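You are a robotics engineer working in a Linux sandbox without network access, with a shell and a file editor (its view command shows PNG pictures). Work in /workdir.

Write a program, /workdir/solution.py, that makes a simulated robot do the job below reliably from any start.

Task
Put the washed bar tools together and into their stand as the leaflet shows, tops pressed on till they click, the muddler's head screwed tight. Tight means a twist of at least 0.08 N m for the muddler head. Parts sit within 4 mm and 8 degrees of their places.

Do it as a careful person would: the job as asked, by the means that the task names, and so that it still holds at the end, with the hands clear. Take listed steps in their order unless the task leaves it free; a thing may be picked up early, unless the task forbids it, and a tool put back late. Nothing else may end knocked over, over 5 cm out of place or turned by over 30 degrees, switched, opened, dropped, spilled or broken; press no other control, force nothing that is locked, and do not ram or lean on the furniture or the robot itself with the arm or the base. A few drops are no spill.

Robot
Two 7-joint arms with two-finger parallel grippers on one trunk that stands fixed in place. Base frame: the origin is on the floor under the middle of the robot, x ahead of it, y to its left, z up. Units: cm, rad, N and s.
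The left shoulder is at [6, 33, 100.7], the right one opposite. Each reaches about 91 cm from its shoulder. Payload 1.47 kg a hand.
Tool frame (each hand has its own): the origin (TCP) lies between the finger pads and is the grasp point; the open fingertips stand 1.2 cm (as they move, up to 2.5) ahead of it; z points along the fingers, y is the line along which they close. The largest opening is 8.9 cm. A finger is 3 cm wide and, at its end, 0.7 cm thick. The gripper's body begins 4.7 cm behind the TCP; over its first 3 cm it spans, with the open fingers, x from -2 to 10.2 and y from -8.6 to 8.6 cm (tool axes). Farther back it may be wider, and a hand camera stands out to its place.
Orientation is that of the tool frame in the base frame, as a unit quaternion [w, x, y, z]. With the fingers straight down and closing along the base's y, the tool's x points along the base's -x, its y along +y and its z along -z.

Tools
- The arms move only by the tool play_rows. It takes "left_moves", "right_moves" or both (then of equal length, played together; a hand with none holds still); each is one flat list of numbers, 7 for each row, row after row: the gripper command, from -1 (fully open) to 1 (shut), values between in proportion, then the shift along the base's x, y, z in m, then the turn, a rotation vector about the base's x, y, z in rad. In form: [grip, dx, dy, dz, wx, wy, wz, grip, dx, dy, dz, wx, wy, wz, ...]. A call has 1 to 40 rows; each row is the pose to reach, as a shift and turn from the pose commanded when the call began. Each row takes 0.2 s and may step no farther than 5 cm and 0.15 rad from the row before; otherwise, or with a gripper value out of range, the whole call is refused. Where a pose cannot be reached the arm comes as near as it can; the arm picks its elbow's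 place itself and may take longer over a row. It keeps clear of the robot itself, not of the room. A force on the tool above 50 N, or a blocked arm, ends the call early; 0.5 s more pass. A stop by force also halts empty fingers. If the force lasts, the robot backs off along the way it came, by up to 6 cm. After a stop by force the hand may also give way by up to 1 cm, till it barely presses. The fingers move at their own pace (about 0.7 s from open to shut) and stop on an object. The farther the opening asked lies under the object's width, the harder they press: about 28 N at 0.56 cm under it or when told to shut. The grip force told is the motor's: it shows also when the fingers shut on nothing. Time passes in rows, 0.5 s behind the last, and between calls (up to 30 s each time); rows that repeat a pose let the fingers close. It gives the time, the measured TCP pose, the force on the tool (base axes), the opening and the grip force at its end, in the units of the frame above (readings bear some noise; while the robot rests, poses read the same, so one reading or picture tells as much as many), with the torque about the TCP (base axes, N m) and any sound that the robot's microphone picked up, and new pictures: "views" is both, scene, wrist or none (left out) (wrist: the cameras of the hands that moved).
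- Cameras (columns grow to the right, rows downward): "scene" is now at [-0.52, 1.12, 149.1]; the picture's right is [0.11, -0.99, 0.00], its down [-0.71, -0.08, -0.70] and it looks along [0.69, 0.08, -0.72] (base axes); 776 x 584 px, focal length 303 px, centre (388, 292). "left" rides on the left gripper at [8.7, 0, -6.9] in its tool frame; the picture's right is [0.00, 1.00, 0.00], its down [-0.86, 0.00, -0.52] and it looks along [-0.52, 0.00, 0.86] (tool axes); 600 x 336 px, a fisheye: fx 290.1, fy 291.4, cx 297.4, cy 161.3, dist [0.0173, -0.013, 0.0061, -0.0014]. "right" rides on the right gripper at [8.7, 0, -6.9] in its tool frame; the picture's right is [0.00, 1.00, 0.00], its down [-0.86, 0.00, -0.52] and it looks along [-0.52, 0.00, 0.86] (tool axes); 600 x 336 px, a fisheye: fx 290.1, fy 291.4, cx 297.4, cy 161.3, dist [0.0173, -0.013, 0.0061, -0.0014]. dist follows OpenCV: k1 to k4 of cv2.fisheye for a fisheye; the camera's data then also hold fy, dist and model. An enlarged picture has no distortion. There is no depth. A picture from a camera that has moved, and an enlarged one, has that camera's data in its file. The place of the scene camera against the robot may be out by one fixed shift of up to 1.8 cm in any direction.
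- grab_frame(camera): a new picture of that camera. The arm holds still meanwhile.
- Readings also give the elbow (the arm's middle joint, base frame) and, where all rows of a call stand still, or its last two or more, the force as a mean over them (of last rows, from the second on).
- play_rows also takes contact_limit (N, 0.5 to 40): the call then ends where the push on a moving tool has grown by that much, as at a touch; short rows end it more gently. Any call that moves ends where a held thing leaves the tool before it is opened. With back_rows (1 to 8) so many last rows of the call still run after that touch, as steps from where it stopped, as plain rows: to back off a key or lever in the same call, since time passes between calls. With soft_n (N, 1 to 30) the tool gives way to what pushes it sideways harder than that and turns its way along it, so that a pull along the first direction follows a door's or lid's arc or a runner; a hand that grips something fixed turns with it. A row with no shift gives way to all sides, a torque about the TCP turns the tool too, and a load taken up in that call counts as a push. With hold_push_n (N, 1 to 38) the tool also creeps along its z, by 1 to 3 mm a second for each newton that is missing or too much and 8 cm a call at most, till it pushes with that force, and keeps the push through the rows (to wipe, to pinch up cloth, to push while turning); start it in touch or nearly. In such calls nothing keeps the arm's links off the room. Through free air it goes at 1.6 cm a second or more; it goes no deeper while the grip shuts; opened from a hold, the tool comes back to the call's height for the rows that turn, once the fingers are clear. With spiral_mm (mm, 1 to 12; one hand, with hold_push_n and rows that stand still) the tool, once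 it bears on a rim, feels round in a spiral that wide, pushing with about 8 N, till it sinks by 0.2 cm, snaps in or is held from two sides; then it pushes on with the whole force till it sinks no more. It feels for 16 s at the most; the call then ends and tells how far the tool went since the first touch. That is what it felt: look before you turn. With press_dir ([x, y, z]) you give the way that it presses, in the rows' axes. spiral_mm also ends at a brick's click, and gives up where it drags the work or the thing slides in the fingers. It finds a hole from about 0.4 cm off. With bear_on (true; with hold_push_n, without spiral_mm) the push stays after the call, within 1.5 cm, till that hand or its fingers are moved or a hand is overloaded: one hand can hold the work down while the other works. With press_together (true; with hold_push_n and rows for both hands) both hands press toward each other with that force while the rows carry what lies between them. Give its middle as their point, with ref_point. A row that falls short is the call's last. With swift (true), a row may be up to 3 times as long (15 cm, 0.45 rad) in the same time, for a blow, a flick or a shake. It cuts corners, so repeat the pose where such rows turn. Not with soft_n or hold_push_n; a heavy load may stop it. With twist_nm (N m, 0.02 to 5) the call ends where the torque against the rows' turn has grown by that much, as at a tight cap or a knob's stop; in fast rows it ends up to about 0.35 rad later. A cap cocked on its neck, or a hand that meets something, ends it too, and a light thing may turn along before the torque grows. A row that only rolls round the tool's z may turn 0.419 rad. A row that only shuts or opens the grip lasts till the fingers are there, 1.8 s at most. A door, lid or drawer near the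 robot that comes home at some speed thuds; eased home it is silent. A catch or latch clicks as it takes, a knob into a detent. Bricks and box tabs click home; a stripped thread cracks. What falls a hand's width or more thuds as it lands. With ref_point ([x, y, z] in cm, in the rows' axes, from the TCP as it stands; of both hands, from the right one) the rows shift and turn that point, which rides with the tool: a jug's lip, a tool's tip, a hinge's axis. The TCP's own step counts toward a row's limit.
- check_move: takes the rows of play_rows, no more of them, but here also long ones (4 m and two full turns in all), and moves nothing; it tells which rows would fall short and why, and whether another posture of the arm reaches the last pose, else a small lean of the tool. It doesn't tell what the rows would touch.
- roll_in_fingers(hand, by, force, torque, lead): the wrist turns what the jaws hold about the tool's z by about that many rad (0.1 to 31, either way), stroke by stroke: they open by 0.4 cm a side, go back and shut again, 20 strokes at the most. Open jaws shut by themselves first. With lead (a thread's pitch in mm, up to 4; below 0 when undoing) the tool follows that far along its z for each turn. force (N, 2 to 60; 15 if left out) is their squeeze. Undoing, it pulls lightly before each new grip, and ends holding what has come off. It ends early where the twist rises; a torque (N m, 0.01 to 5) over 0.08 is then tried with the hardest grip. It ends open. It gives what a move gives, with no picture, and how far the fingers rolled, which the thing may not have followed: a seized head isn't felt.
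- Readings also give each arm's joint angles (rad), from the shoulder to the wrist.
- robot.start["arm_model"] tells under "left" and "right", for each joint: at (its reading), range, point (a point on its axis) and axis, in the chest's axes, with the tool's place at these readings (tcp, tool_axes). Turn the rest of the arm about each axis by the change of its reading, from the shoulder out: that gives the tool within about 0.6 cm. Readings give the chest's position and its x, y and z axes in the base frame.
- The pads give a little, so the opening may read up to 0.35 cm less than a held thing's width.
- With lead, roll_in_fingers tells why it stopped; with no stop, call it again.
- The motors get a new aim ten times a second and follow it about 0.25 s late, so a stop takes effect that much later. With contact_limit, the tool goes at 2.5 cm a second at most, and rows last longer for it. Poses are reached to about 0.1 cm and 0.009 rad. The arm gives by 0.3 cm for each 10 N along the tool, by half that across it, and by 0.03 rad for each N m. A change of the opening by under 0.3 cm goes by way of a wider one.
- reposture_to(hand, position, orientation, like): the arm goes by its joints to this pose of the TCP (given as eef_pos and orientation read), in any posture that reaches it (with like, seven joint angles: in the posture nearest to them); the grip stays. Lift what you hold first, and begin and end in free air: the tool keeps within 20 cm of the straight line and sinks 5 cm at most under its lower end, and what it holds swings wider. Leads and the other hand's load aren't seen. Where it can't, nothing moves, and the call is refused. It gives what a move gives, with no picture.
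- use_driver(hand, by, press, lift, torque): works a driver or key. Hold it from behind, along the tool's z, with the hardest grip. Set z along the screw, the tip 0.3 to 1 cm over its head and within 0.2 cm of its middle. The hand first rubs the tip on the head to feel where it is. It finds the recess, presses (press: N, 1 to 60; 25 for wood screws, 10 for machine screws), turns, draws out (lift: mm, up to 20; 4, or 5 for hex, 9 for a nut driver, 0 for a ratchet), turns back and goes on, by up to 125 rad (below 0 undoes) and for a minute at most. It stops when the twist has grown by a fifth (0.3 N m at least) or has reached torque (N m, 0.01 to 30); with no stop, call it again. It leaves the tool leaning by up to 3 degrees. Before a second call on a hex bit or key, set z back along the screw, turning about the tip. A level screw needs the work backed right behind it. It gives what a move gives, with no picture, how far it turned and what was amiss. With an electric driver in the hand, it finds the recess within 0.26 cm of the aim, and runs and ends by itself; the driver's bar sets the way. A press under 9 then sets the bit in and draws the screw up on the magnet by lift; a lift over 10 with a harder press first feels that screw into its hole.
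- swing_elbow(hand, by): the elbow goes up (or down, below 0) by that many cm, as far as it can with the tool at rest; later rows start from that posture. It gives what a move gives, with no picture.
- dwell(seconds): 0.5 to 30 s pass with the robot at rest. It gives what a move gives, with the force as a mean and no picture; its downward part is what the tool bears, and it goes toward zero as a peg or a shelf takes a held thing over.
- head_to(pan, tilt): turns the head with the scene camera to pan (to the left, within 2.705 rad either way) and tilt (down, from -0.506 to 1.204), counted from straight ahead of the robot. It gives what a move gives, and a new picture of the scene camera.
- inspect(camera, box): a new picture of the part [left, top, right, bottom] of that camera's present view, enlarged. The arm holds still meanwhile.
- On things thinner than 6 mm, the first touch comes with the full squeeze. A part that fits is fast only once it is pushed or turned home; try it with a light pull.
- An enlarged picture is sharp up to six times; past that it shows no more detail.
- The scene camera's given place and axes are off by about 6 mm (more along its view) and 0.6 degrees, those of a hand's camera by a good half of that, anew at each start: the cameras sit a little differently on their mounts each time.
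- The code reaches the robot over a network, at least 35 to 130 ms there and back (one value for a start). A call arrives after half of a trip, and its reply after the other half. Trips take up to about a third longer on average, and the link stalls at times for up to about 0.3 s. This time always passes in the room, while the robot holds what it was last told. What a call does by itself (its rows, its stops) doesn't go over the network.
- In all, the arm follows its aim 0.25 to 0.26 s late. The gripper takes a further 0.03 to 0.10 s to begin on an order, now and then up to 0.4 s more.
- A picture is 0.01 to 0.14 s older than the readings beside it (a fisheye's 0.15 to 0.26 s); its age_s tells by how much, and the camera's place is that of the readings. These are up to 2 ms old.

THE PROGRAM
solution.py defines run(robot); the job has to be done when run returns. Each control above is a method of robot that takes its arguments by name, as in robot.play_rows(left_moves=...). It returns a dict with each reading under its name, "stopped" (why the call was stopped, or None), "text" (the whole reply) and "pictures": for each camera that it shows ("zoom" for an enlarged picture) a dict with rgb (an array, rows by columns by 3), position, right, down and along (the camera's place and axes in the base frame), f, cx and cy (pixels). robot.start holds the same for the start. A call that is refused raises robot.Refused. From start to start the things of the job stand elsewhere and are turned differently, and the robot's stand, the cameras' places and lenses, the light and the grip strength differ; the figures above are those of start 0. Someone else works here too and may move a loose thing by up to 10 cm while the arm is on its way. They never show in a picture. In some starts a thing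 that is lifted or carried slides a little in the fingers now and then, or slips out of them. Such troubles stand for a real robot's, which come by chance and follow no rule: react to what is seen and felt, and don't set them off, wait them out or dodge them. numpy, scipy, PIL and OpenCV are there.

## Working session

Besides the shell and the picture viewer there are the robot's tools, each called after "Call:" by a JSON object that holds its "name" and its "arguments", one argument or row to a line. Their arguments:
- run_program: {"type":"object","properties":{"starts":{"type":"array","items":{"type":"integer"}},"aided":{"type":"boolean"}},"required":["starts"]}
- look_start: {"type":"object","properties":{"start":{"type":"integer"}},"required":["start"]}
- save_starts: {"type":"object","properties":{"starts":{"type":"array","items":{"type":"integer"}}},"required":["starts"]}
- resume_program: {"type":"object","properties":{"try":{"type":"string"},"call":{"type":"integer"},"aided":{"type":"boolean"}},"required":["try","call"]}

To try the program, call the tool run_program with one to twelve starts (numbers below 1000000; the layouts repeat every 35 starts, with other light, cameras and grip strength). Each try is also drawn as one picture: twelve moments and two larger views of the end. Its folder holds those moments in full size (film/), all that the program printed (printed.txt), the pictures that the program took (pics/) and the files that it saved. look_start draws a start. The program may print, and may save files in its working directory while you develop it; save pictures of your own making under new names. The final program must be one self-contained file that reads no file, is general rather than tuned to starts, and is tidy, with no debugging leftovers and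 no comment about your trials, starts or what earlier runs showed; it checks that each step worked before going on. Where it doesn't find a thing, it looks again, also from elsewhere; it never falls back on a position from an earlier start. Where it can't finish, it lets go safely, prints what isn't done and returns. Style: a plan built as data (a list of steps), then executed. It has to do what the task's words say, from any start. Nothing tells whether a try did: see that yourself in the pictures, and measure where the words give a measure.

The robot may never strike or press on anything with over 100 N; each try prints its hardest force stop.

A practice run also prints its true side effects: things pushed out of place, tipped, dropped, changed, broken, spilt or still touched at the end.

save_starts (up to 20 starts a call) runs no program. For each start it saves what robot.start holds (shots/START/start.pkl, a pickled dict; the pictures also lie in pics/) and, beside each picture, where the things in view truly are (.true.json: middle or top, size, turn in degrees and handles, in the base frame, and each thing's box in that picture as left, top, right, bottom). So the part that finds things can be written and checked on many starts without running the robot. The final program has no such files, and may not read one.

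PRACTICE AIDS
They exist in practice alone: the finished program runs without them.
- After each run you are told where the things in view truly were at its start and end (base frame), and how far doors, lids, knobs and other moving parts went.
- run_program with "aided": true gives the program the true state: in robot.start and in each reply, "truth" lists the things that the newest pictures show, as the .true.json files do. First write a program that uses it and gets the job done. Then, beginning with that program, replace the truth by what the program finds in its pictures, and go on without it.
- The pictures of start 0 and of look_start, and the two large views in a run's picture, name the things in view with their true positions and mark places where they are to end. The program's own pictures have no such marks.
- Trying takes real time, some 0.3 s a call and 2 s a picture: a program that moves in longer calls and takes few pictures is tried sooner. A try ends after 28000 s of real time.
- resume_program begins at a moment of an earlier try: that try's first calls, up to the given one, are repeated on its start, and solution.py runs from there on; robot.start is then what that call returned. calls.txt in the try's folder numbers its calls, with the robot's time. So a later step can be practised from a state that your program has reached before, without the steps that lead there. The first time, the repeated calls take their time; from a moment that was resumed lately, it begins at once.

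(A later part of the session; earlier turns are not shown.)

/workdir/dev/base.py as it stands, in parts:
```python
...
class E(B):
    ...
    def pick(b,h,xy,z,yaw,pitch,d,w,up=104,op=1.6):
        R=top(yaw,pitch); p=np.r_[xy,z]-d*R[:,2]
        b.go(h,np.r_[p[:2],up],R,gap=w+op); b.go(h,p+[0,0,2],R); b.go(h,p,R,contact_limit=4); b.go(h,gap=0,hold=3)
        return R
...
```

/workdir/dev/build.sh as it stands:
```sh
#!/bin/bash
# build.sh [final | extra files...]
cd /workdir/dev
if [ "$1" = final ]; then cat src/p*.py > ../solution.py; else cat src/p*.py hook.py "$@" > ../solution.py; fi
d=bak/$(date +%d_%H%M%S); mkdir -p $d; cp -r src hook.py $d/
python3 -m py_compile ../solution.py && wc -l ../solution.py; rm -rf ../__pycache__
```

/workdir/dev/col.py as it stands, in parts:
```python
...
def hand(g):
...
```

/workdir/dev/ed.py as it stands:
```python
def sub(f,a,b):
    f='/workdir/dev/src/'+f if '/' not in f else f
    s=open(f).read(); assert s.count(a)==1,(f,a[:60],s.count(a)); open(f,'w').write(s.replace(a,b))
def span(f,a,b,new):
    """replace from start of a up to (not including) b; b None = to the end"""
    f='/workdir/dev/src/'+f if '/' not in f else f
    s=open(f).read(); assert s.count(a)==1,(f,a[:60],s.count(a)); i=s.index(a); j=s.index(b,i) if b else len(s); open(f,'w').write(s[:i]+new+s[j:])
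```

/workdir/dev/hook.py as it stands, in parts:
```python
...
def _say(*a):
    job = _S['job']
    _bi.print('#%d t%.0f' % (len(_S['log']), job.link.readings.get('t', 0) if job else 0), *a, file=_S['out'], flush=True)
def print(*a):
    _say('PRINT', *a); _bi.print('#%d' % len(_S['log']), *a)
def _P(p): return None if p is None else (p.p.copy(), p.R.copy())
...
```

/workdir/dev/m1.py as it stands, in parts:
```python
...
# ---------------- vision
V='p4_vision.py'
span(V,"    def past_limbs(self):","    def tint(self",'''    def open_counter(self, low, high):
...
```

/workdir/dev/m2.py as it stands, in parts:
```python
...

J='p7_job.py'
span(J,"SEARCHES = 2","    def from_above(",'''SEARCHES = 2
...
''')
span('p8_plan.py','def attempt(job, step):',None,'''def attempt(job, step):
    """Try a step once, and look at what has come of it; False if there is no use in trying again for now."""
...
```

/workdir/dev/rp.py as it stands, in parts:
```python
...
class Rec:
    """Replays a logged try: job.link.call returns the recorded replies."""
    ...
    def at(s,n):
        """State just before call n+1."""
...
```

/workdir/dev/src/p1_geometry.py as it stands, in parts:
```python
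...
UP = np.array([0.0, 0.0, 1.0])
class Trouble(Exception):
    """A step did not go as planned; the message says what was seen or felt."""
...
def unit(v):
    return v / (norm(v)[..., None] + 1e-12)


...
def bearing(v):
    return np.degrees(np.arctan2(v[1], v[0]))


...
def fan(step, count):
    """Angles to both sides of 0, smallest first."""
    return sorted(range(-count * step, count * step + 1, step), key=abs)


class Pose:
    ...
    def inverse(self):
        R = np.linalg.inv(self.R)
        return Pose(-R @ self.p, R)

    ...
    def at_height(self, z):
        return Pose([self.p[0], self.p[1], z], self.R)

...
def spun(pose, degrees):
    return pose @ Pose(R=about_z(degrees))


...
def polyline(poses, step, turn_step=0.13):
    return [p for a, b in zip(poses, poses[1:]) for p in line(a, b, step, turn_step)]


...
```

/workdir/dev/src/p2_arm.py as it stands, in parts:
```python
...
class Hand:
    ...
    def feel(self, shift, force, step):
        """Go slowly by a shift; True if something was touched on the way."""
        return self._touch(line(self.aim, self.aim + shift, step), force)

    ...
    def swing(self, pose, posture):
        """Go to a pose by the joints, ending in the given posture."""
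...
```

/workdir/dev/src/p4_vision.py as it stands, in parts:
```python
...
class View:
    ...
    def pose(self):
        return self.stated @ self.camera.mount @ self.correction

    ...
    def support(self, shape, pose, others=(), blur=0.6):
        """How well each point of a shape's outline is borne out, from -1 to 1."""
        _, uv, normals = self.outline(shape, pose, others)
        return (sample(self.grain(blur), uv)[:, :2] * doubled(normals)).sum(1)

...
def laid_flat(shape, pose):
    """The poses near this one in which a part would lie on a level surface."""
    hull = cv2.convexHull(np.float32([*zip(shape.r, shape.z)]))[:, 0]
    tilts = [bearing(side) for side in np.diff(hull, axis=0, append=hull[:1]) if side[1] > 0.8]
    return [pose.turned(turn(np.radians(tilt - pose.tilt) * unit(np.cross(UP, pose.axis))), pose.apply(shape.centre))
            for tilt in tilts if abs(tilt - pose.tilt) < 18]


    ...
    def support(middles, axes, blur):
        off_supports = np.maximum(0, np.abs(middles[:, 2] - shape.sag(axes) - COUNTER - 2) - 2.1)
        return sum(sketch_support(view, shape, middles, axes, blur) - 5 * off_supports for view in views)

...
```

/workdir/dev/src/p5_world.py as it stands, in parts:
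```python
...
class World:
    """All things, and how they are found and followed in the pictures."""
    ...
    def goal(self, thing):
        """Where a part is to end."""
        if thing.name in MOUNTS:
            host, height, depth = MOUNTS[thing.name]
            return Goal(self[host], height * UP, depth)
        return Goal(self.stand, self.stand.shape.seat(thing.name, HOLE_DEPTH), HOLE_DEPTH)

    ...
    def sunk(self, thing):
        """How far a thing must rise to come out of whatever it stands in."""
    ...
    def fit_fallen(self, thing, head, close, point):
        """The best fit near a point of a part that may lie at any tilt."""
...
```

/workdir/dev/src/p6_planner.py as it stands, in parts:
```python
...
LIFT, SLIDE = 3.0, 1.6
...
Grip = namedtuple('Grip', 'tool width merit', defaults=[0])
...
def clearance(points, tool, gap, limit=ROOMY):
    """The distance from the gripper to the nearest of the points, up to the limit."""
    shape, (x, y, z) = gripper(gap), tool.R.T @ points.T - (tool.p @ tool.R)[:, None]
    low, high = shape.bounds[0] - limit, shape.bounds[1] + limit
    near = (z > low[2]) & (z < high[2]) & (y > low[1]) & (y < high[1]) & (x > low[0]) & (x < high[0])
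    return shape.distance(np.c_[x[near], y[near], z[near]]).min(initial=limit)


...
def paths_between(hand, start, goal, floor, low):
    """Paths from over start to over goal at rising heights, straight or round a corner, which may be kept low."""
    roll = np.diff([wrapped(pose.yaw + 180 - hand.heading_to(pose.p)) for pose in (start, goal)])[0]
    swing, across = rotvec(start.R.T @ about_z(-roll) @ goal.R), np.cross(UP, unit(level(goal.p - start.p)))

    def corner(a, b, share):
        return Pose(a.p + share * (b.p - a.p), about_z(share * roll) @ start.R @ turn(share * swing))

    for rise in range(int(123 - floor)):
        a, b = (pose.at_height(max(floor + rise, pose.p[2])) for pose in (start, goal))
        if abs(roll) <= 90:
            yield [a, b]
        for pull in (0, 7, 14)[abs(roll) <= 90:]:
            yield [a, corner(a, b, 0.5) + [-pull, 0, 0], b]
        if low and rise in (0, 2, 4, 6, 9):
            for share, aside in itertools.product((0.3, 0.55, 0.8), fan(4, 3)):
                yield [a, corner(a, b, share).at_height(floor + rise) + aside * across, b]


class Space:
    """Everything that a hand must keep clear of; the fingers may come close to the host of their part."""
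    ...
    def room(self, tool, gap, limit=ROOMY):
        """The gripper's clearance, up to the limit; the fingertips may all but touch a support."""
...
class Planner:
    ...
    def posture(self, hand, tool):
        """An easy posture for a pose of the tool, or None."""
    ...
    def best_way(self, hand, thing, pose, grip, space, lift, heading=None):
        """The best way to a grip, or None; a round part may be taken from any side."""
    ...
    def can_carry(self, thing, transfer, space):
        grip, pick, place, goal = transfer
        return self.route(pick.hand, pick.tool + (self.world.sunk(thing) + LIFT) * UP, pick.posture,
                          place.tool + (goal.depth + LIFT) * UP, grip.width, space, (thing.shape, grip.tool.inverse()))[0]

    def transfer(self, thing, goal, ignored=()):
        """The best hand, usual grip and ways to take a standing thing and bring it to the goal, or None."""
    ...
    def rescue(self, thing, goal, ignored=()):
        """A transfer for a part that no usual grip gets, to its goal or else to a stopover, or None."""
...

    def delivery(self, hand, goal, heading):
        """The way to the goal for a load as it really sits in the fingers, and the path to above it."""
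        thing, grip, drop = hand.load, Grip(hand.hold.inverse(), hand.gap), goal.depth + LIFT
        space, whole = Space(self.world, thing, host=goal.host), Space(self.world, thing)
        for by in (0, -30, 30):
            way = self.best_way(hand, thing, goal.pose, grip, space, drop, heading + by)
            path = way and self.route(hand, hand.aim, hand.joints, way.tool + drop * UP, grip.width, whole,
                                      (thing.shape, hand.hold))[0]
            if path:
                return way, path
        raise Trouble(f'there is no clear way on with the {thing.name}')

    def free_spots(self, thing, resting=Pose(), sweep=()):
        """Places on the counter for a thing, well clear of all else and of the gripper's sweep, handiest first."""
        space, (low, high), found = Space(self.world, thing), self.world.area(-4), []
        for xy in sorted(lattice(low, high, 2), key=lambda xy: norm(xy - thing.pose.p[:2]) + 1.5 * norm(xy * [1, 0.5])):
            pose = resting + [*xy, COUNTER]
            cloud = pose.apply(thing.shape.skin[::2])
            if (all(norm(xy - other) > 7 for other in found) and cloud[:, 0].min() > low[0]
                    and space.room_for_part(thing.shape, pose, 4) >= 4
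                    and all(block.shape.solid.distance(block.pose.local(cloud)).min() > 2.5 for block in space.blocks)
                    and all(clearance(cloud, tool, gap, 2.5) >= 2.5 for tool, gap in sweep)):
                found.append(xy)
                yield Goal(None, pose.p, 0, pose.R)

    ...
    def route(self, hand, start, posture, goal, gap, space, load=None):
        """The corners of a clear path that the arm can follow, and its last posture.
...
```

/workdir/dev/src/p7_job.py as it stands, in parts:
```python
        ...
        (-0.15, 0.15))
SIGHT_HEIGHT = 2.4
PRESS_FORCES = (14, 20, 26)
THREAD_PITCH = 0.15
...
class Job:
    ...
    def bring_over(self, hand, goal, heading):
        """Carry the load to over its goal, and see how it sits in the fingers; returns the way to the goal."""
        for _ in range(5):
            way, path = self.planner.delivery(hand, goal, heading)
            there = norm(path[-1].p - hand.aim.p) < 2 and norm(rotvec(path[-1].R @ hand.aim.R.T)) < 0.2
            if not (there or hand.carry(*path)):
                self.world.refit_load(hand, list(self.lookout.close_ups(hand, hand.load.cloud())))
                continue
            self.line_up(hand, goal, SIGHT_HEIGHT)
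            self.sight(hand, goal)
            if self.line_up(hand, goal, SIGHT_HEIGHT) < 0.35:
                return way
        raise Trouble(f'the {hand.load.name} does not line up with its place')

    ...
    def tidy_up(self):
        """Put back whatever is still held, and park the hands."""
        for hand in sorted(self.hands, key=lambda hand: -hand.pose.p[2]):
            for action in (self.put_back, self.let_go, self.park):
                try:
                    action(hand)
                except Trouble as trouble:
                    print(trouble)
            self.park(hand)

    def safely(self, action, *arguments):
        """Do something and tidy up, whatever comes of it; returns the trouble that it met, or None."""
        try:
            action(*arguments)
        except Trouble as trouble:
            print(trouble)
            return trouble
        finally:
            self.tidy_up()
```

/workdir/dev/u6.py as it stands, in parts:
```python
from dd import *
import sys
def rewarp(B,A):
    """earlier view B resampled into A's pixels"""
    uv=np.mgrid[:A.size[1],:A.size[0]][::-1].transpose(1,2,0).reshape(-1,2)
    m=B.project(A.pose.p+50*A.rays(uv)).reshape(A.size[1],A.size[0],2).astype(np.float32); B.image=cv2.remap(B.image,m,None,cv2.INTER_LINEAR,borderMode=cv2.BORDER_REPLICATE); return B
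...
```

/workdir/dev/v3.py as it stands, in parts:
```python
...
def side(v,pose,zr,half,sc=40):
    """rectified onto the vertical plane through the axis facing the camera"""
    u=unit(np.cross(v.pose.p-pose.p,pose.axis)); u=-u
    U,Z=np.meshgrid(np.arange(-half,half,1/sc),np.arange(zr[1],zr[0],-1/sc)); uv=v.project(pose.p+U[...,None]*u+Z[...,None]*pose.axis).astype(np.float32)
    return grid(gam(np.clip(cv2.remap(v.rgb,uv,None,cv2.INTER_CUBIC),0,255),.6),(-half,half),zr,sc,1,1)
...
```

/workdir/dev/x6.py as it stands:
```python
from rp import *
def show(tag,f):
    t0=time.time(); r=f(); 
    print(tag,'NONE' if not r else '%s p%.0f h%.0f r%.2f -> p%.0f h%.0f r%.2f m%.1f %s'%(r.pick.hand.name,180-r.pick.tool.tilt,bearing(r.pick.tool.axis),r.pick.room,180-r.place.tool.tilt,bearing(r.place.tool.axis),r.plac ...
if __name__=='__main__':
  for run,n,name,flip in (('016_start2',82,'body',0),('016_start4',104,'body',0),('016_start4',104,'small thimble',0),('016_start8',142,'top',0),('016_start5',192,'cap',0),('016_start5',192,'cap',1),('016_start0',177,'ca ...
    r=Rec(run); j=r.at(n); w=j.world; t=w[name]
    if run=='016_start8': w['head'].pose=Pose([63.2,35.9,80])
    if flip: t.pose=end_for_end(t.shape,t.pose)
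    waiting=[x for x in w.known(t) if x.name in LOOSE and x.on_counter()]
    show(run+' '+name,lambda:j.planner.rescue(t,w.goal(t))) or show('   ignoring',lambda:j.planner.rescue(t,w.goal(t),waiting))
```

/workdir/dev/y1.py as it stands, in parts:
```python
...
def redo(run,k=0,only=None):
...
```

View /tmp/a.png

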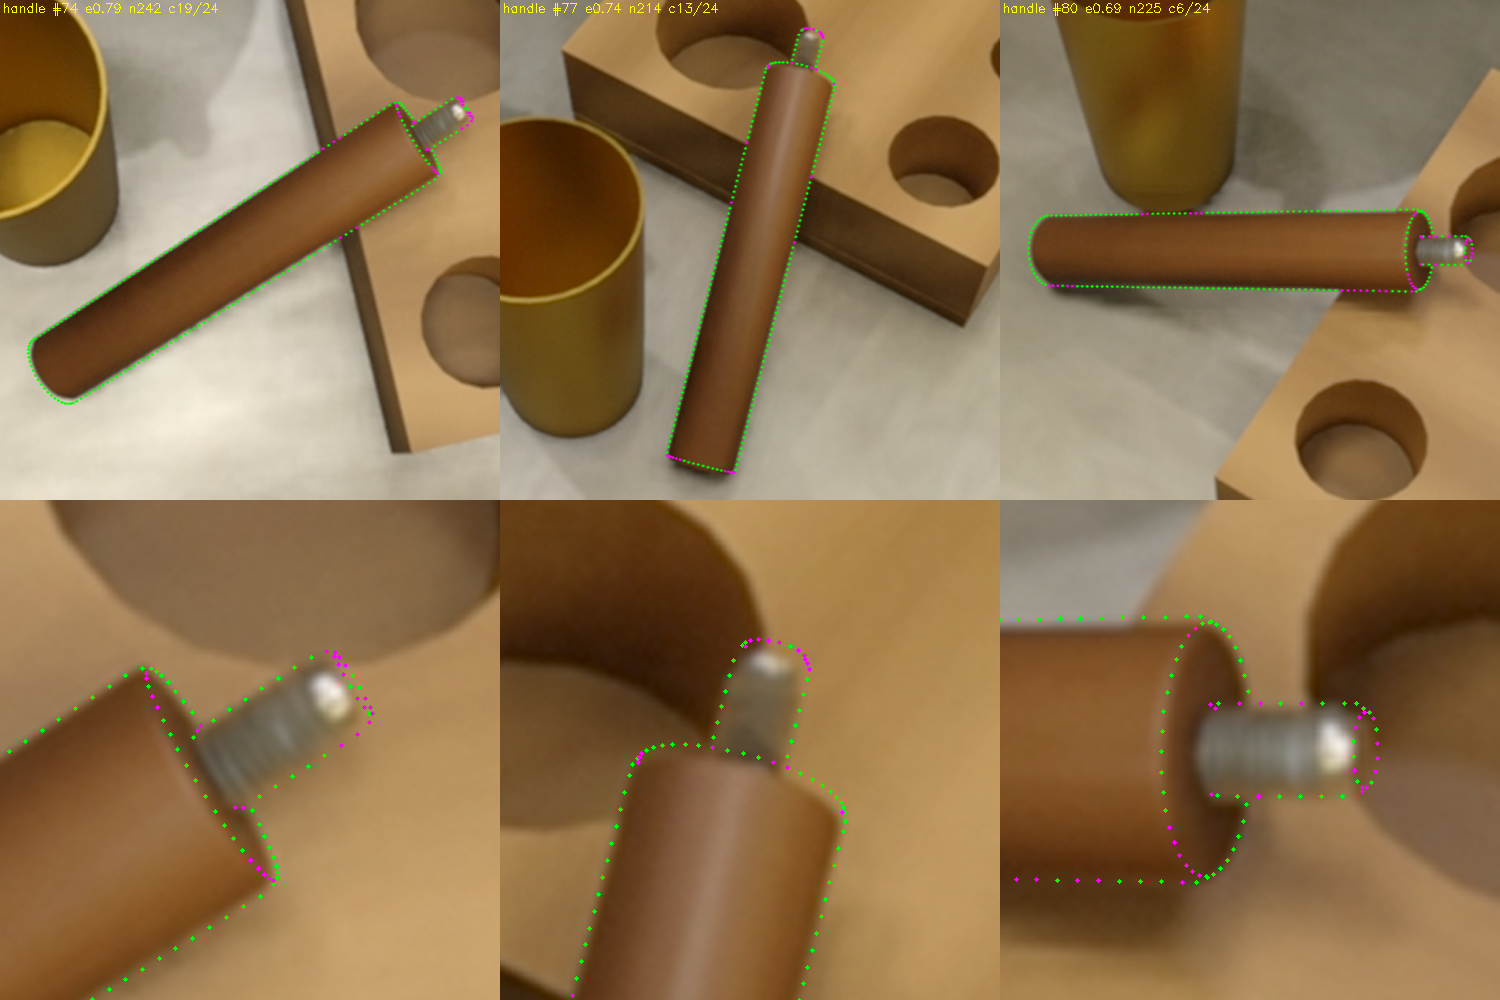

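```bash
cd /workdir/dev; export OMP_NUM_THREADS=1; cat > _e.py <<'EOF'
from ed import *
sub('p4_vision.py','''    hull = cv2.convexHull(np.float32([*zip(shape.r, shape.z)]))[:, 0]
    tilts = [bearing(side) for side in np.diff(hull, axis=0, append=hull[:1]) if side[1] > 0.8]
''','''    hull = cv2.convexHull(np.float32([*zip(shape.r, shape.z - shape.length / 2)]))[:, 0]
    tilts = [bearing(b - a) for a, b in zip(hull, np.roll(hull, -1, 0))
             if b[1] - a[1] > 0.8 and a @ unit(b - a) < 0.6 and b @ unit(b - a) > -0.6]
''')
EOF
python3 _e.py; rm _e.py;  (python3 y1.py "[('017_start15',(82,93,131,153)),('017_start14',(222,))]" > /tmp/o1 2>&1 &  python3 y1.py "[('017_start10',(214,)),('016_start8',(142,)),('017_start11',(84,)),('017_start12',(83,))]" > /tmp/o2 2>&1; wait); cat /tmp/o1 /tmp/o2; python3 x6.py
```

```text
017_start15 82 handle was [55.79 16.11 86.11] tilt 114.5 yaw -74 score 0.60 (8s) | now (array([52.63, 26.99, 81.  ]), np.float64(65.9)) 0.55 9s
017_start15 93 handle was [52.66 26.99 80.99] tilt 65.9 yaw -254 score 0.59 (10s) | now (array([55.77, 16.1 , 86.09]), np.float64(114.4)) 0.56 9s
017_start15 131 handle was [55.82 16.10 86.09] tilt 114.4 yaw -74 score 0.59 (8s) | now (array([55.82, 16.1 , 86.09]), np.float64(114.4)) 0.59 9s
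017_start15 153 handle was [52.48 27.26 81.64] tilt 73.3 yaw -253 score 0.54 (7s) | now (array([56.15, 15.42, 85.9 ]), np.float64(110.2)) 0.53 8s
017_start14 222 pick 1 was [43.30 -10.56 80.93] tilt 92.3 yaw -180 score 0.79 (15s) | now (array([ 43.3 , -10.66,  80.14]), np.float64(86.6)) 0.79 8s
017_start10 214 pourer was [69.65 2.10 84.46] tilt 68.1 yaw -37 score 0.55 (8s) | now (array([69.64,  2.12, 84.43]), np.float64(66.9)) 0.55 10s
016_start8 142 top was [58.26 33.12 83.67] tilt 121.6 yaw -116 score 0.80 (20s) | now (array([58.28, 33.09, 83.51]), np.float64(119.0)) 0.83 9s
017_start11 84 stirrer 2 was [71.72 -2.35 84.39] tilt 81.1 yaw -131 score 0.75 (10s) | now (array([71.56, -2.31, 84.39]), np.float64(80.6)) 0.76 8s
017_start12 83 stirrer 2 was [64.46 -23.00 84.29] tilt 90.9 yaw 36 score 0.86 (13s) | now (array([ 64.45, -23.01,  84.25]), np.float64(90.7)) 0.86 10s
016_start2 body NONE 9sTraceback (most recent call last):
  File "/workdir/dev/x6.py", line 11, in <module>
    show(run+' '+name,lambda:j.planner.rescue(t,w.goal(t))) or show('   ignoring',lambda:j.planner.rescue(t,w.goal(t),waiting))
                                                               ~~~~^^^^^^^^^^^^^^^^^^^^^^^^^^^^^^^^^^^^^^^^^^^^^^^^^^^^^^^^^^^^
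  File "/workdir/dev/x6.py", line 3, in show
    t0=time.time(); r=f();
                      ~^^
  File "/workdir/dev/x6.py", line 11, in <lambda>
    show(run+' '+name,lambda:j.planner.rescue(t,w.goal(t))) or show('   ignoring',lambda:j.planner.rescue(t,w.goal(t),waiting))
                                                                                         ~~~~~~~~~~~~~~~~^^^^^^^^^^^^^^^^^^^^^
  File "/workdir/dev/src/p6_planner.py", line 306, in rescue
    if self.can_carry(thing, transfer, whole):
       ~~~~~~~~~~~~~~^^^^^^^^^^^^^^^^^^^^^^^^
  File "/workdir/dev/src/p6_planner.py", line 241, in can_carry
    return self.route(pick.hand, pick.tool + (self.world.sunk(thing) + LIFT) * UP, pick.posture,
           ~~~~~~~~~~^^^^^^^^^^^^^^^^^^^^^^^^^^^^^^^^^^^^^^^^^^^^^^^^^^^^^^^^^^^^^^^^^^^^^^^^^^^
                      place.tool + (goal.depth + LIFT) * UP, grip.width, space, (thing.shape, grip.tool.inverse()))[0]
                      ^^^^^^^^^^^^^^^^^^^^^^^^^^^^^^^^^^^^^^^^^^^^^^^^^^^^^^^^^^^^^^^^^^^^^^^^^^^^^^^^^^^^^^^^^^^^^
  File "/workdir/dev/src/p6_planner.py", line 401, in route
    paths = sorted(paths_between(hand, start, goal, min(start.p[2], goal.p[2]), low=True), key=exposure)
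  File "/workdir/dev/src/p6_planner.py", line 125, in paths_between
    for pull in (0, 7, 14)[abs(roll) <= 90:]:
                ~~~~~~~~~~^^^^^^^^^^^^^^^^^^
TypeError: slice indices must be integers or None or have an __index__ method
```

```bash
cd /workdir/dev; export OMP_NUM_THREADS=1; cat > _e.py <<'EOF'
from ed import *
sub('p6_planner.py','''        if abs(roll) <= 90:
            yield [a, b]
        for pull in (0, 7, 14)[abs(roll) <= 90:]:
            yield [a, corner(a, b, 0.5) + [-pull, 0, 0], b]
''','''        for pull in (0, 7, 14):
            yield [a, corner(a, b, 0.5) + [-pull, 0, 0], b] if pull or abs(roll) > 90 else [a, b]
''')
EOF
python3 _e.py; rm _e.py; cat > y2.py <<'EOF'
from y1 import *
import lib
G=World.fit_fallen.__globals__; ev=G['evidence']
def e2(shape,pose,views,others):
    r=ev(shape,pose,views,others); print('   ev',pose.p.round(2),round(pose.tilt,1),round(r,1),[round(float((v.support(shape,pose,others)-.3).sum())) for v in views],[len(v.support(shape,pose,others)) for v in views]); return r
G['evidence']=e2
list(redo('017_start15',only=(82,93,131,153)))
EOF
python3 y2.py > /tmp/o1 & python3 x6.py; wait; cat /tmp/o1
```

```text
016_start2 body NONE 9s
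   ignoring left p50 h-5 r0.87 -> p47 h15 r1.46 m1.1 (array([64.3, 35.8, 83. ]), 90) 9s
016_start4 body left p30 h7 r0.80 -> p82 h8 r0.50 m1.0 (array([68.2, 25.9, 80. ]), 0) 35s
016_start4 small thimble left p9 h123 r0.71 -> p82 h-14 r0.78 m1.3 stand 19s
016_start8 top left p13 h64 r0.47 -> p47 h15 r1.60 m0.8 (array([51.6, 30.8, 83. ]), 90) 4s
016_start5 cap NONE 11s
   ignoring NONE 11s
016_start5 cap NONE 6s
   ignoring NONE 6s
016_start0 cap NONE 3s
   ignoring left p26 h95 r1.02 -> p30 h0 r1.60 m0.9 (array([55.2, 25.8, 81.8]), 90) 4s
016_start3 handle left p15 h-18 r1.32 -> p75 h-23 r1.60 m0.8 stand 11s
   ev [55.79 16.11 86.11] 114.5 348.5 [63, 120, 73, 91] [144, 243, 202, 227]
   ev [52.63 26.99 81.  ] 65.9 364.3 [64, 118, 95, 87] [159, 242, 214, 225]
017_start15 82 handle was [55.79 16.11 86.11] tilt 114.5 yaw -74 score 0.60 (8s) | now (array([52.63, 26.99, 81.  ]), np.float64(65.9)) 0.55 9s
   ev [52.66 26.99 80.99] 65.9 327.5 [66, 112, 69, 81] [159, 226, 169, 222]
   ev [55.77 16.1  86.09] 114.4 336.7 [64, 123, 68, 81] [144, 233, 142, 227]
017_start15 93 handle was [52.66 26.99 80.99] tilt 65.9 yaw -254 score 0.59 (10s) | now (array([55.77, 16.1 , 86.09]), np.float64(114.4)) 0.56 8s
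   ev [55.82 16.1  86.09] 114.4 341.8 [62, 119, 69, 92] [144, 242, 202, 226]
   ev [52.65 27.   81.  ] 66.0 359.5 [65, 116, 91, 87] [160, 240, 214, 226]
017_start15 131 handle was [55.82 16.10 86.09] tilt 114.4 yaw -74 score 0.59 (8s) | now (array([55.82, 16.1 , 86.09]), np.float64(114.4)) 0.59 8s
   ev [52.48 27.26 81.64] 73.3 131.0 [20, 45, 59, 7] [156, 139, 132, 133]
   ev [52.31 27.58 83.61] 90.0 67.7 [-2, 31, 43, -4] [105, 93, 105, 88]
   ev [56.15 15.42 85.9 ] 110.2 128.5 [15, 52, 23, 38] [146, 146, 131, 133]
017_start15 153 handle was [52.48 27.26 81.64] tilt 73.3 yaw -253 score 0.54 (7s) | now (array([56.15, 15.42, 85.9 ]), np.float64(110.2)) 0.53 9s
```

```bash
cd /workdir/dev; export OMP_NUM_THREADS=1; sed -n '/#256/,/#291/p' ../runs/017_start14/trace.txt | cut -c1-220 | head -20; cat > y3.py <<'EOF'
from x6 import *
r=Rec('017_start14'); j=r.at(271); w=j.world; t=w['pick 2']; h=[h for h in j.hands if h.load][0]; P=j.planner
print(h.name,h.gap,h.aim.p,h.aim.tilt,bearing(h.aim.axis),t.pose.p,t.pose.tilt)
grip=Grip(h.hold.inverse(),h.gap); goal=w.goal(t); sp=Space(w,t)
print('grip in part',grip.tool.p,grip.tool.axis, 'clr',[round(clearance(t.shape.skin,grip.tool,g,.5),2) for g in (h.gap,h.gap+1.2,h.gap+1.8)])
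for hd in (-30,0,30):
    way=P.best_way(h,t,goal.pose,grip,sp,6.2,hd); print(hd,way and (way.room,bearing(way.tool.axis),way.tool.p))
    if way:
        t0=time.time(); print(P.route(h,h.aim,h.joints,way.tool+6.2*UP,h.gap,sp,(t.shape,h.hold))[0],time.time()-t0)
for s in range(-90,91,15):
    tool=spun(goal.pose,s-bearing(grip.tool.axis))@grip.tool; print(s,round(bearing(tool.axis)),round(180-tool.tilt),round(sp.room(tool,h.gap+1.2),2),P.posture(h,tool) is not None)
j=r.at(256); tr=show('plan',lambda:P.rescue(t,w.goal(t))); print(tr.grip.tool.p,tr.grip.tool.axis,tr.grip.width)
EOF
python3 y3.py
```

```text
#256 t505 fit_fallen pick 2 at [ 40.8 -21.1  82.5] views 3: [43.94 -25.65 80.17] tilt 86.9 yaw -68 score 0.73 (12s)
#256 t505 hunt pick 2 [43.94 -25.65 80.17] tilt 86.9 yaw -68 TRUE d[ 0.02 -0.    0.02] yaw -65.0 {'tilt': 87} (57s)
#256 t505 ===== put pick 2
#256 t505 transfer pick 2 NONE (0s)
#256 t505 transfer pick 2 NONE (0s)
#256 t505 rescue pick 2 [43.94 -25.65 80.17] tilt 86.9 yaw -68 left p5 h-68 r0.6 o3.0 -> left p82 h-18 r1.6 o3.0 m0.4 w1.18 stand (8s)
#263 t534 confirm pick 2 [43.90 -25.80 80.17] tilt 86.9 yaw -68 score 0.80 TRUE d[ 0.01 -0.13  0.02] yaw -65.0 {'tilt': 87} stand [61.17  6.79] (5s)
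#268 t540    play_rows left {'contact_limit': 3} [] stopped in row 7 (left hand): the force on the tool changed by as much as was asked; the c [40.85, -18.34, 82.61] F [-0.5, -0.3, -0.8] T [0.05, -0.01, 0.0] g 2.9
#270 t541 close_on pick 2 gap 1.19 of 1.18 F[-0.4  0.2 -0.3] (2s)
#271 t544 PRINT there is no clear way on with the pick 2
#271 t544 PRINT there is no clear way on with the pick 2
#272 t548    play_rows left {'contact_limit': 2} [] stopped in row 12 (left hand): the force on the tool changed by as much as was asked; the  [40.86, -18.45, 82.65] F [0.0, -0.5, -0.3] T [-0.03, 0.02, 0.02] g 1.19
#291 t582 fit_fallen pick 2 at [ 40.6 -21.1  82.5] views 3: [43.90 -25.83 80.15] tilt 86.7 yaw -67 score 0.74 (10s)
left 1.19 [ 40.85 -18.34  85.69] 175.10144528916405 -66.26412466055231 [ 44.006 -25.868  83.154] 86.8861361082799
grip in part [ 2.084 -0.006  8.208] [-0.99   0.003 -0.141] clr [np.float64(0.02), np.float64(0.5), np.float64(0.5)]
-30 (np.float64(1.6), np.float64(-14.999999999999998), array([52.926,  1.766, 89.008]))
None 1.1009495258331299
0 (np.float64(1.6), np.float64(1.2417602803291538e-14), array([52.855,  1.227, 89.008]))
None 1.0137648582458496
30 (np.float64(1.6), np.float64(30.000000000000004), array([53.135,  0.185, 89.008]))
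None 0.9448885917663574
-90 -90 82 -3.62 False
-75 -75 82 -2.16 False
-60 -60 82 1.19 False
-45 -45 82 1.26 False
-30 -30 82 1.6 False
-15 -15 82 1.6 True
0 0 82 1.6 True
15 15 82 1.6 True
30 30 82 1.6 True
45 45 82 0.36 True
60 60 82 0.44 True
75 75 82 -1.85 False
90 90 82 -2.45 False
plan left p5 h-68 r0.63 -> p82 h-18 r1.60 m0.4 stand 6s
[ 2.278 -0.002  8.109] [-0.99   0.001 -0.139] 1.18
```

```bash
cd /workdir/dev; export OMP_NUM_THREADS=1; cat > _e.py <<'EOF'
from ed import *
span('p6_planner.py','''    def delivery(self''','''    def free_spots(''','''    def delivery(self, hand, goal, heading):
        """The way to the goal for a load as it really sits in the fingers, and the path to above it, if it has one."""
        thing, grip, drop = hand.load, Grip(hand.hold.inverse(), hand.gap), goal.depth + LIFT
        space, whole, ways = Space(self.world, thing, host=goal.host), Space(self.world, thing), []
        for way in filter(None, (self.best_way(hand, thing, goal.pose, grip, space, drop, heading + by)
                                 for by in fan(30, 1))):
            path, _ = self.route(hand, hand.aim, hand.joints, way.tool + drop * UP, grip.width, whole,
                                 (thing.shape, hand.hold))
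            if path:
                return way, path
            ways.append(way)
        if not ways:
            raise Trouble(f'the hand finds no room to set the {thing.name} down')
        return ways[0], None

''')
sub('p7_job.py','''            way, path = self.planner.delivery(hand, goal, heading)
            there =''','''            way, path = self.planner.delivery(hand, goal, heading)
            if not path:
                hand.feel((FREE_AIR - hand.aim.p[2]) * UP, 4, 2)
                hand.swing(way.tool.at_height(FREE_AIR), way.posture)
                continue
            there =''')
sub('p7_job.py','''SIGHT_HEIGHT = 2.4
''','''SIGHT_HEIGHT, FREE_AIR = 2.4, 116.0
''')
sub('p7_job.py','''            action(*arguments)
        except Trouble as trouble:''','''            action(*arguments)
        except Exception as trouble:''')
sub('p8_plan.py','''    except Trouble as trouble:''','''    except Exception as trouble:''')
sub('/workdir/dev/hook.py','''    _say('PRINT', *a);''','''    import sys
    e = sys.exc_info()[1]
    if e is not None and not isinstance(e, Trouble): _say('BUG', _tb.format_exc()); _bi.print('BUG')
    _say('PRINT', *a);''')
EOF
python3 _e.py; rm _e.py; cat > y4.py <<'EOF'
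from rp import *
import re
# compare carried paths: exposure of chosen path for each first transfer in recorded runs
for s in (10,13,17,19):
    run=f'015_start{s}'; r=Rec(run); tr=open(r.dir+'/trace.txt').read(); out=[]
    for m in re.finditer(r'#(\d+) t\d+ transfer (.*?) (left|right) ',tr):
        n=int(m[1]); j=r.at(n); w=j.world; t=w[m[2]]
        for b in (w.stand,w.rack): b.anchor=b.pose
        t0=time.time(); T=j.planner.transfer(t,w.goal(t)); dt=time.time()-t0
        if not T: out.append(f'{t.name}:NONE'); continue
        t0=time.time(); path=j.planner.can_carry(t,T,Space(w,t)); d2=time.time()-t0; hold=T.grip.tool.inverse()
        P=polyline([T.pick.tool+(w.sunk(t)+LIFT)*UP,*path],1); z=np.array([(p@hold).p[2]-80 for p in P])
        out.append('%s n%d L%d z%.1f %.0f/%.1fs'%(t.name,len(path),len(P),z.mean(),dt,d2))
    print(run,' | '.join(out),flush=True)
EOF
timeout 560 python3 y4.py
```

```text
015_start10 body n4 L29 z8.4 1/0.4s | top n4 L41 z11.7 1/1.1s | stirrer 2 n3 L25 z10.2 0/0.4s | julep n4 L44 z14.0 4/0.5s | stirrer 1 n4 L20 z6.8 0/0.1s | reamer n4 L41 z6.9 1/0.4s | handle n3 L29 z6.8 0/0.2s | bottle n4 L25 z6.8 0/0.2s | pourer n4 L32 z11.3 1/0.7s | head n3 L33 z13.9 2/1.3s | large thimble n3 L61 z11.9 1/0.8s | small thimble n3 L24 z6.8 1/0.3s | pick 1 n4 L22 z6.9 0/0.1s | pick 2 n4 L26 z6.9 3/0.1s | pick 3 n4 L14 z6.9 0/0.1s | pick 4 n4 L19 z6.8 1/0.1s
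015_start13 body n3 L26 z6.8 0/0.2s | body n3 L3 z7.0 0/0.0s | top n4 L43 z11.9 2/1.9s | cap:NONE | handle n4 L33 z6.8 0/0.3s | cap n3 L28 z14.0 1/0.7s | stirrer 2 n4 L25 z8.7 0/0.3s | julep n4 L46 z14.1 4/0.5s | stirrer 1 n4 L22 z6.8 0/0.1s | reamer n3 L20 z6.7 0/0.2s | handle n3 L32 z6.8 0/0.3s | bottle n3 L21 z6.7 0/0.2s | pourer n4 L34 z11.3 1/0.7s | head n3 L32 z13.8 2/1.7s | large thimble n3 L14 z6.6 0/0.3s | small thimble n3 L55 z11.8 3/1.0s | pick 1 n4 L24 z6.9 0/0.1s | pick 2 n4 L27 z6.9 0/0.1s | pick 3 n4 L16 z6.9 4/0.1s | pick 4 n4 L19 z6.8 4/0.1s
015_start17 body n3 L31 z6.8 1/0.4s | top n4 L36 z11.7 1/0.9s | top n4 L37 z11.8 1/0.9s | cap n4 L34 z14.3 1/1.1s | stirrer 2 n4 L26 z10.2 0/0.4s | julep:NONE | reamer n4 L39 z10.7 1/0.7s | julep n4 L44 z14.0 4/0.5s | stirrer 1 n4 L20 z6.8 0/0.1s | reamer n4 L34 z6.8 0/0.3s | handle n4 L36 z8.5 1/0.6s | bottle n4 L32 z6.8 1/0.5s | pourer n4 L33 z11.3 1/0.7s | head n3 L29 z13.8 1/1.1s | large thimble n3 L13 z6.5 0/0.1s | small thimble n3 L17 z6.6 1/0.3s | pick 1 n4 L22 z6.9 0/0.1s | pick 2 n4 L26 z6.9 0/0.1s | pick 3 n4 L15 z6.9 3/0.1s | pick 4 n4 L19 z6.8 4/0.1s
015_start19 body n4 L42 z10.8 1/1.1s | top n4 L47 z12.0 2/1.0s | cap n3 L44 z14.9 2/1.7s | stirrer 2 n3 L24 z9.4 0/0.3s | julep n4 L42 z12.0 1/0.3s | stirrer 1 n4 L22 z6.8 0/0.1s | reamer n3 L28 z6.8 0/0.3s | handle n3 L33 z6.8 0/0.3s | bottle n4 L30 z6.8 0/0.3s | pourer n4 L35 z11.3 1/0.5s | head n3 L36 z14.1 1/1.1s | large thimble n4 L27 z6.8 1/0.4s | small thimble n3 L12 z6.5 0/0.1s | large thimble n3 L31 z6.8 1/0.4s | small thimble n3 L13 z6.5 1/0.1s | pick 1 n3 L23 z6.9 0/0.1s | pick 2 n4 L27 z6.9 1/0.1s | pick 3 n4 L15 z6.9 1/0.1s | pick 4 n4 L19 z6.8 2/0.1s
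```

```bash
cd /workdir/dev; export OMP_NUM_THREADS=1; cat > _e.py <<'EOF'
from ed import *
sub('p6_planner.py','''        if low and rise in (0, 2, 4, 6, 9):
            for share, aside in itertools.product((0.3, 0.55, 0.8), fan(4, 3)):
                yield [a, corner(a, b, share).at_height(floor + rise) + aside * across, b]
''','''        if low and rise in (0, 4, 8):
            for share, aside in itertools.product((0.25, 0.45, 0.6, 0.75), fan(4, 3)):
                bend = corner(a, b, share) + aside * across
                yield [a, bend.at_height(a.p[2]), bend.at_height(b.p[2]), b]
''')
sub('p6_planner.py','straight or round a corner, which may be kept low.','straight or round a bend, where low ones climb.')
EOF
python3 _e.py; rm _e.py; timeout 560 python3 y4.py
```

```text
015_start10 body n5 L34 z9.9 1/0.4s | top n5 L47 z9.1 1/0.6s | stirrer 2 n5 L27 z10.2 0/0.3s | julep n5 L48 z13.5 4/0.5s | stirrer 1 n5 L21 z6.9 0/0.1s | reamer n5 L44 z6.9 1/0.4s | handle n3 L29 z6.8 0/0.2s | bottle n5 L27 z6.8 0/0.2s | pourer n4 L32 z11.3 0/0.2s | head n5 L38 z10.7 0/0.4s | large thimble n5 L66 z10.4 1/0.8s | small thimble n3 L24 z6.8 1/0.2s | pick 1 n3 L22 z6.9 0/0.1s | pick 2 n3 L25 z6.9 3/0.1s | pick 3 n3 L14 z6.9 0/0.1s | pick 4 n5 L19 z6.9 1/0.1s
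015_start13 body n5 L28 z5.8 0/0.1s | body n3 L3 z7.0 0/0.0s | top n5 L44 z9.0 0/0.4s | cap:NONE | handle n5 L34 z6.8 0/0.2s | cap n5 L29 z12.9 1/0.4s | stirrer 2 n3 L26 z10.2 0/0.3s | julep n5 L49 z13.5 3/0.5s | stirrer 1 n5 L22 z6.9 0/0.1s | reamer n5 L23 z5.2 0/0.1s | handle n5 L35 z5.8 0/0.2s | bottle n5 L25 z5.6 0/0.2s | pourer n5 L41 z9.9 0/0.3s | head n5 L36 z11.2 0/0.4s | large thimble n5 L16 z5.6 0/0.1s | small thimble n3 L55 z11.8 3/0.9s | pick 1 n3 L23 z6.9 0/0.1s | pick 2 n3 L26 z6.9 0/0.1s | pick 3 n3 L15 z6.9 3/0.1s | pick 4 n5 L21 z6.9 4/0.1s
015_start17 body n5 L32 z5.8 0/0.2s | top n5 L37 z11.2 1/0.6s | top n5 L38 z11.4 1/0.6s | cap n5 L35 z12.7 0/0.4s | stirrer 2 n3 L25 z10.2 0/0.3s | julep:NONE | reamer n4 L43 z11.5 1/1.0s | julep n5 L48 z13.5 4/0.5s | stirrer 1 n5 L21 z6.9 0/0.1s | reamer n5 L34 z5.9 0/0.2s | handle n4 L41 z9.3 1/0.8s | bottle n5 L33 z6.8 1/0.5s | pourer n4 L33 z11.3 0/0.3s | head n5 L31 z11.9 1/0.4s | large thimble n3 L13 z6.5 0/0.1s | small thimble n5 L18 z5.8 1/0.1s | pick 1 n3 L22 z6.9 0/0.1s | pick 2 n3 L25 z6.9 0/0.1s | pick 3 n3 L14 z6.9 2/0.1s | pick 4 n5 L19 z6.9 3/0.1s
015_start19 body n3 L42 z11.4 1/0.9s | top n5 L43 z9.7 1/0.4s | cap n5 L52 z11.0 1/0.5s | stirrer 2 n3 L24 z9.4 0/0.3s | julep n5 L44 z13.4 1/0.4s | stirrer 1 n5 L22 z6.9 0/0.2s | reamer n5 L30 z5.9 0/0.2s | handle n5 L40 z5.7 0/0.2s | bottle n5 L31 z6.8 0/0.4s | pourer n4 L35 z11.3 0/0.3s | head n5 L41 z11.2 0/0.3s | large thimble n5 L29 z6.8 0/0.3s | small thimble n3 L12 z6.5 0/0.1s | large thimble n5 L32 z5.8 0/0.2s | small thimble n5 L14 z5.7 1/0.1s | pick 1 n3 L23 z6.9 0/0.1s | pick 2 n3 L26 z6.9 1/0.1s | pick 3 n5 L15 z7.0 1/0.1s | pick 4 n5 L19 z6.9 2/0.1s
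```

```bash
cd /workdir/dev; cat > case.py <<'EOF'
SEED = 200
_T = (0,)
CASES = [(('body', 'top'), dict(body=1, top=1), _T)] * 4 + [(('body', 'top', 'cap'), dict(top=1, cap=1), _T)] * 3 + [(('body', 'top'), dict(body=1), (35,))] * 3
EOF
sed -i 's/^    hand.move(\*\[p for p in path.*$/    hand.play(rows[:k + 1])/' inject.py; rm -rf /tmp/var; ./build.sh inject.py case.py
```

```text
2607 ../solution.py
```

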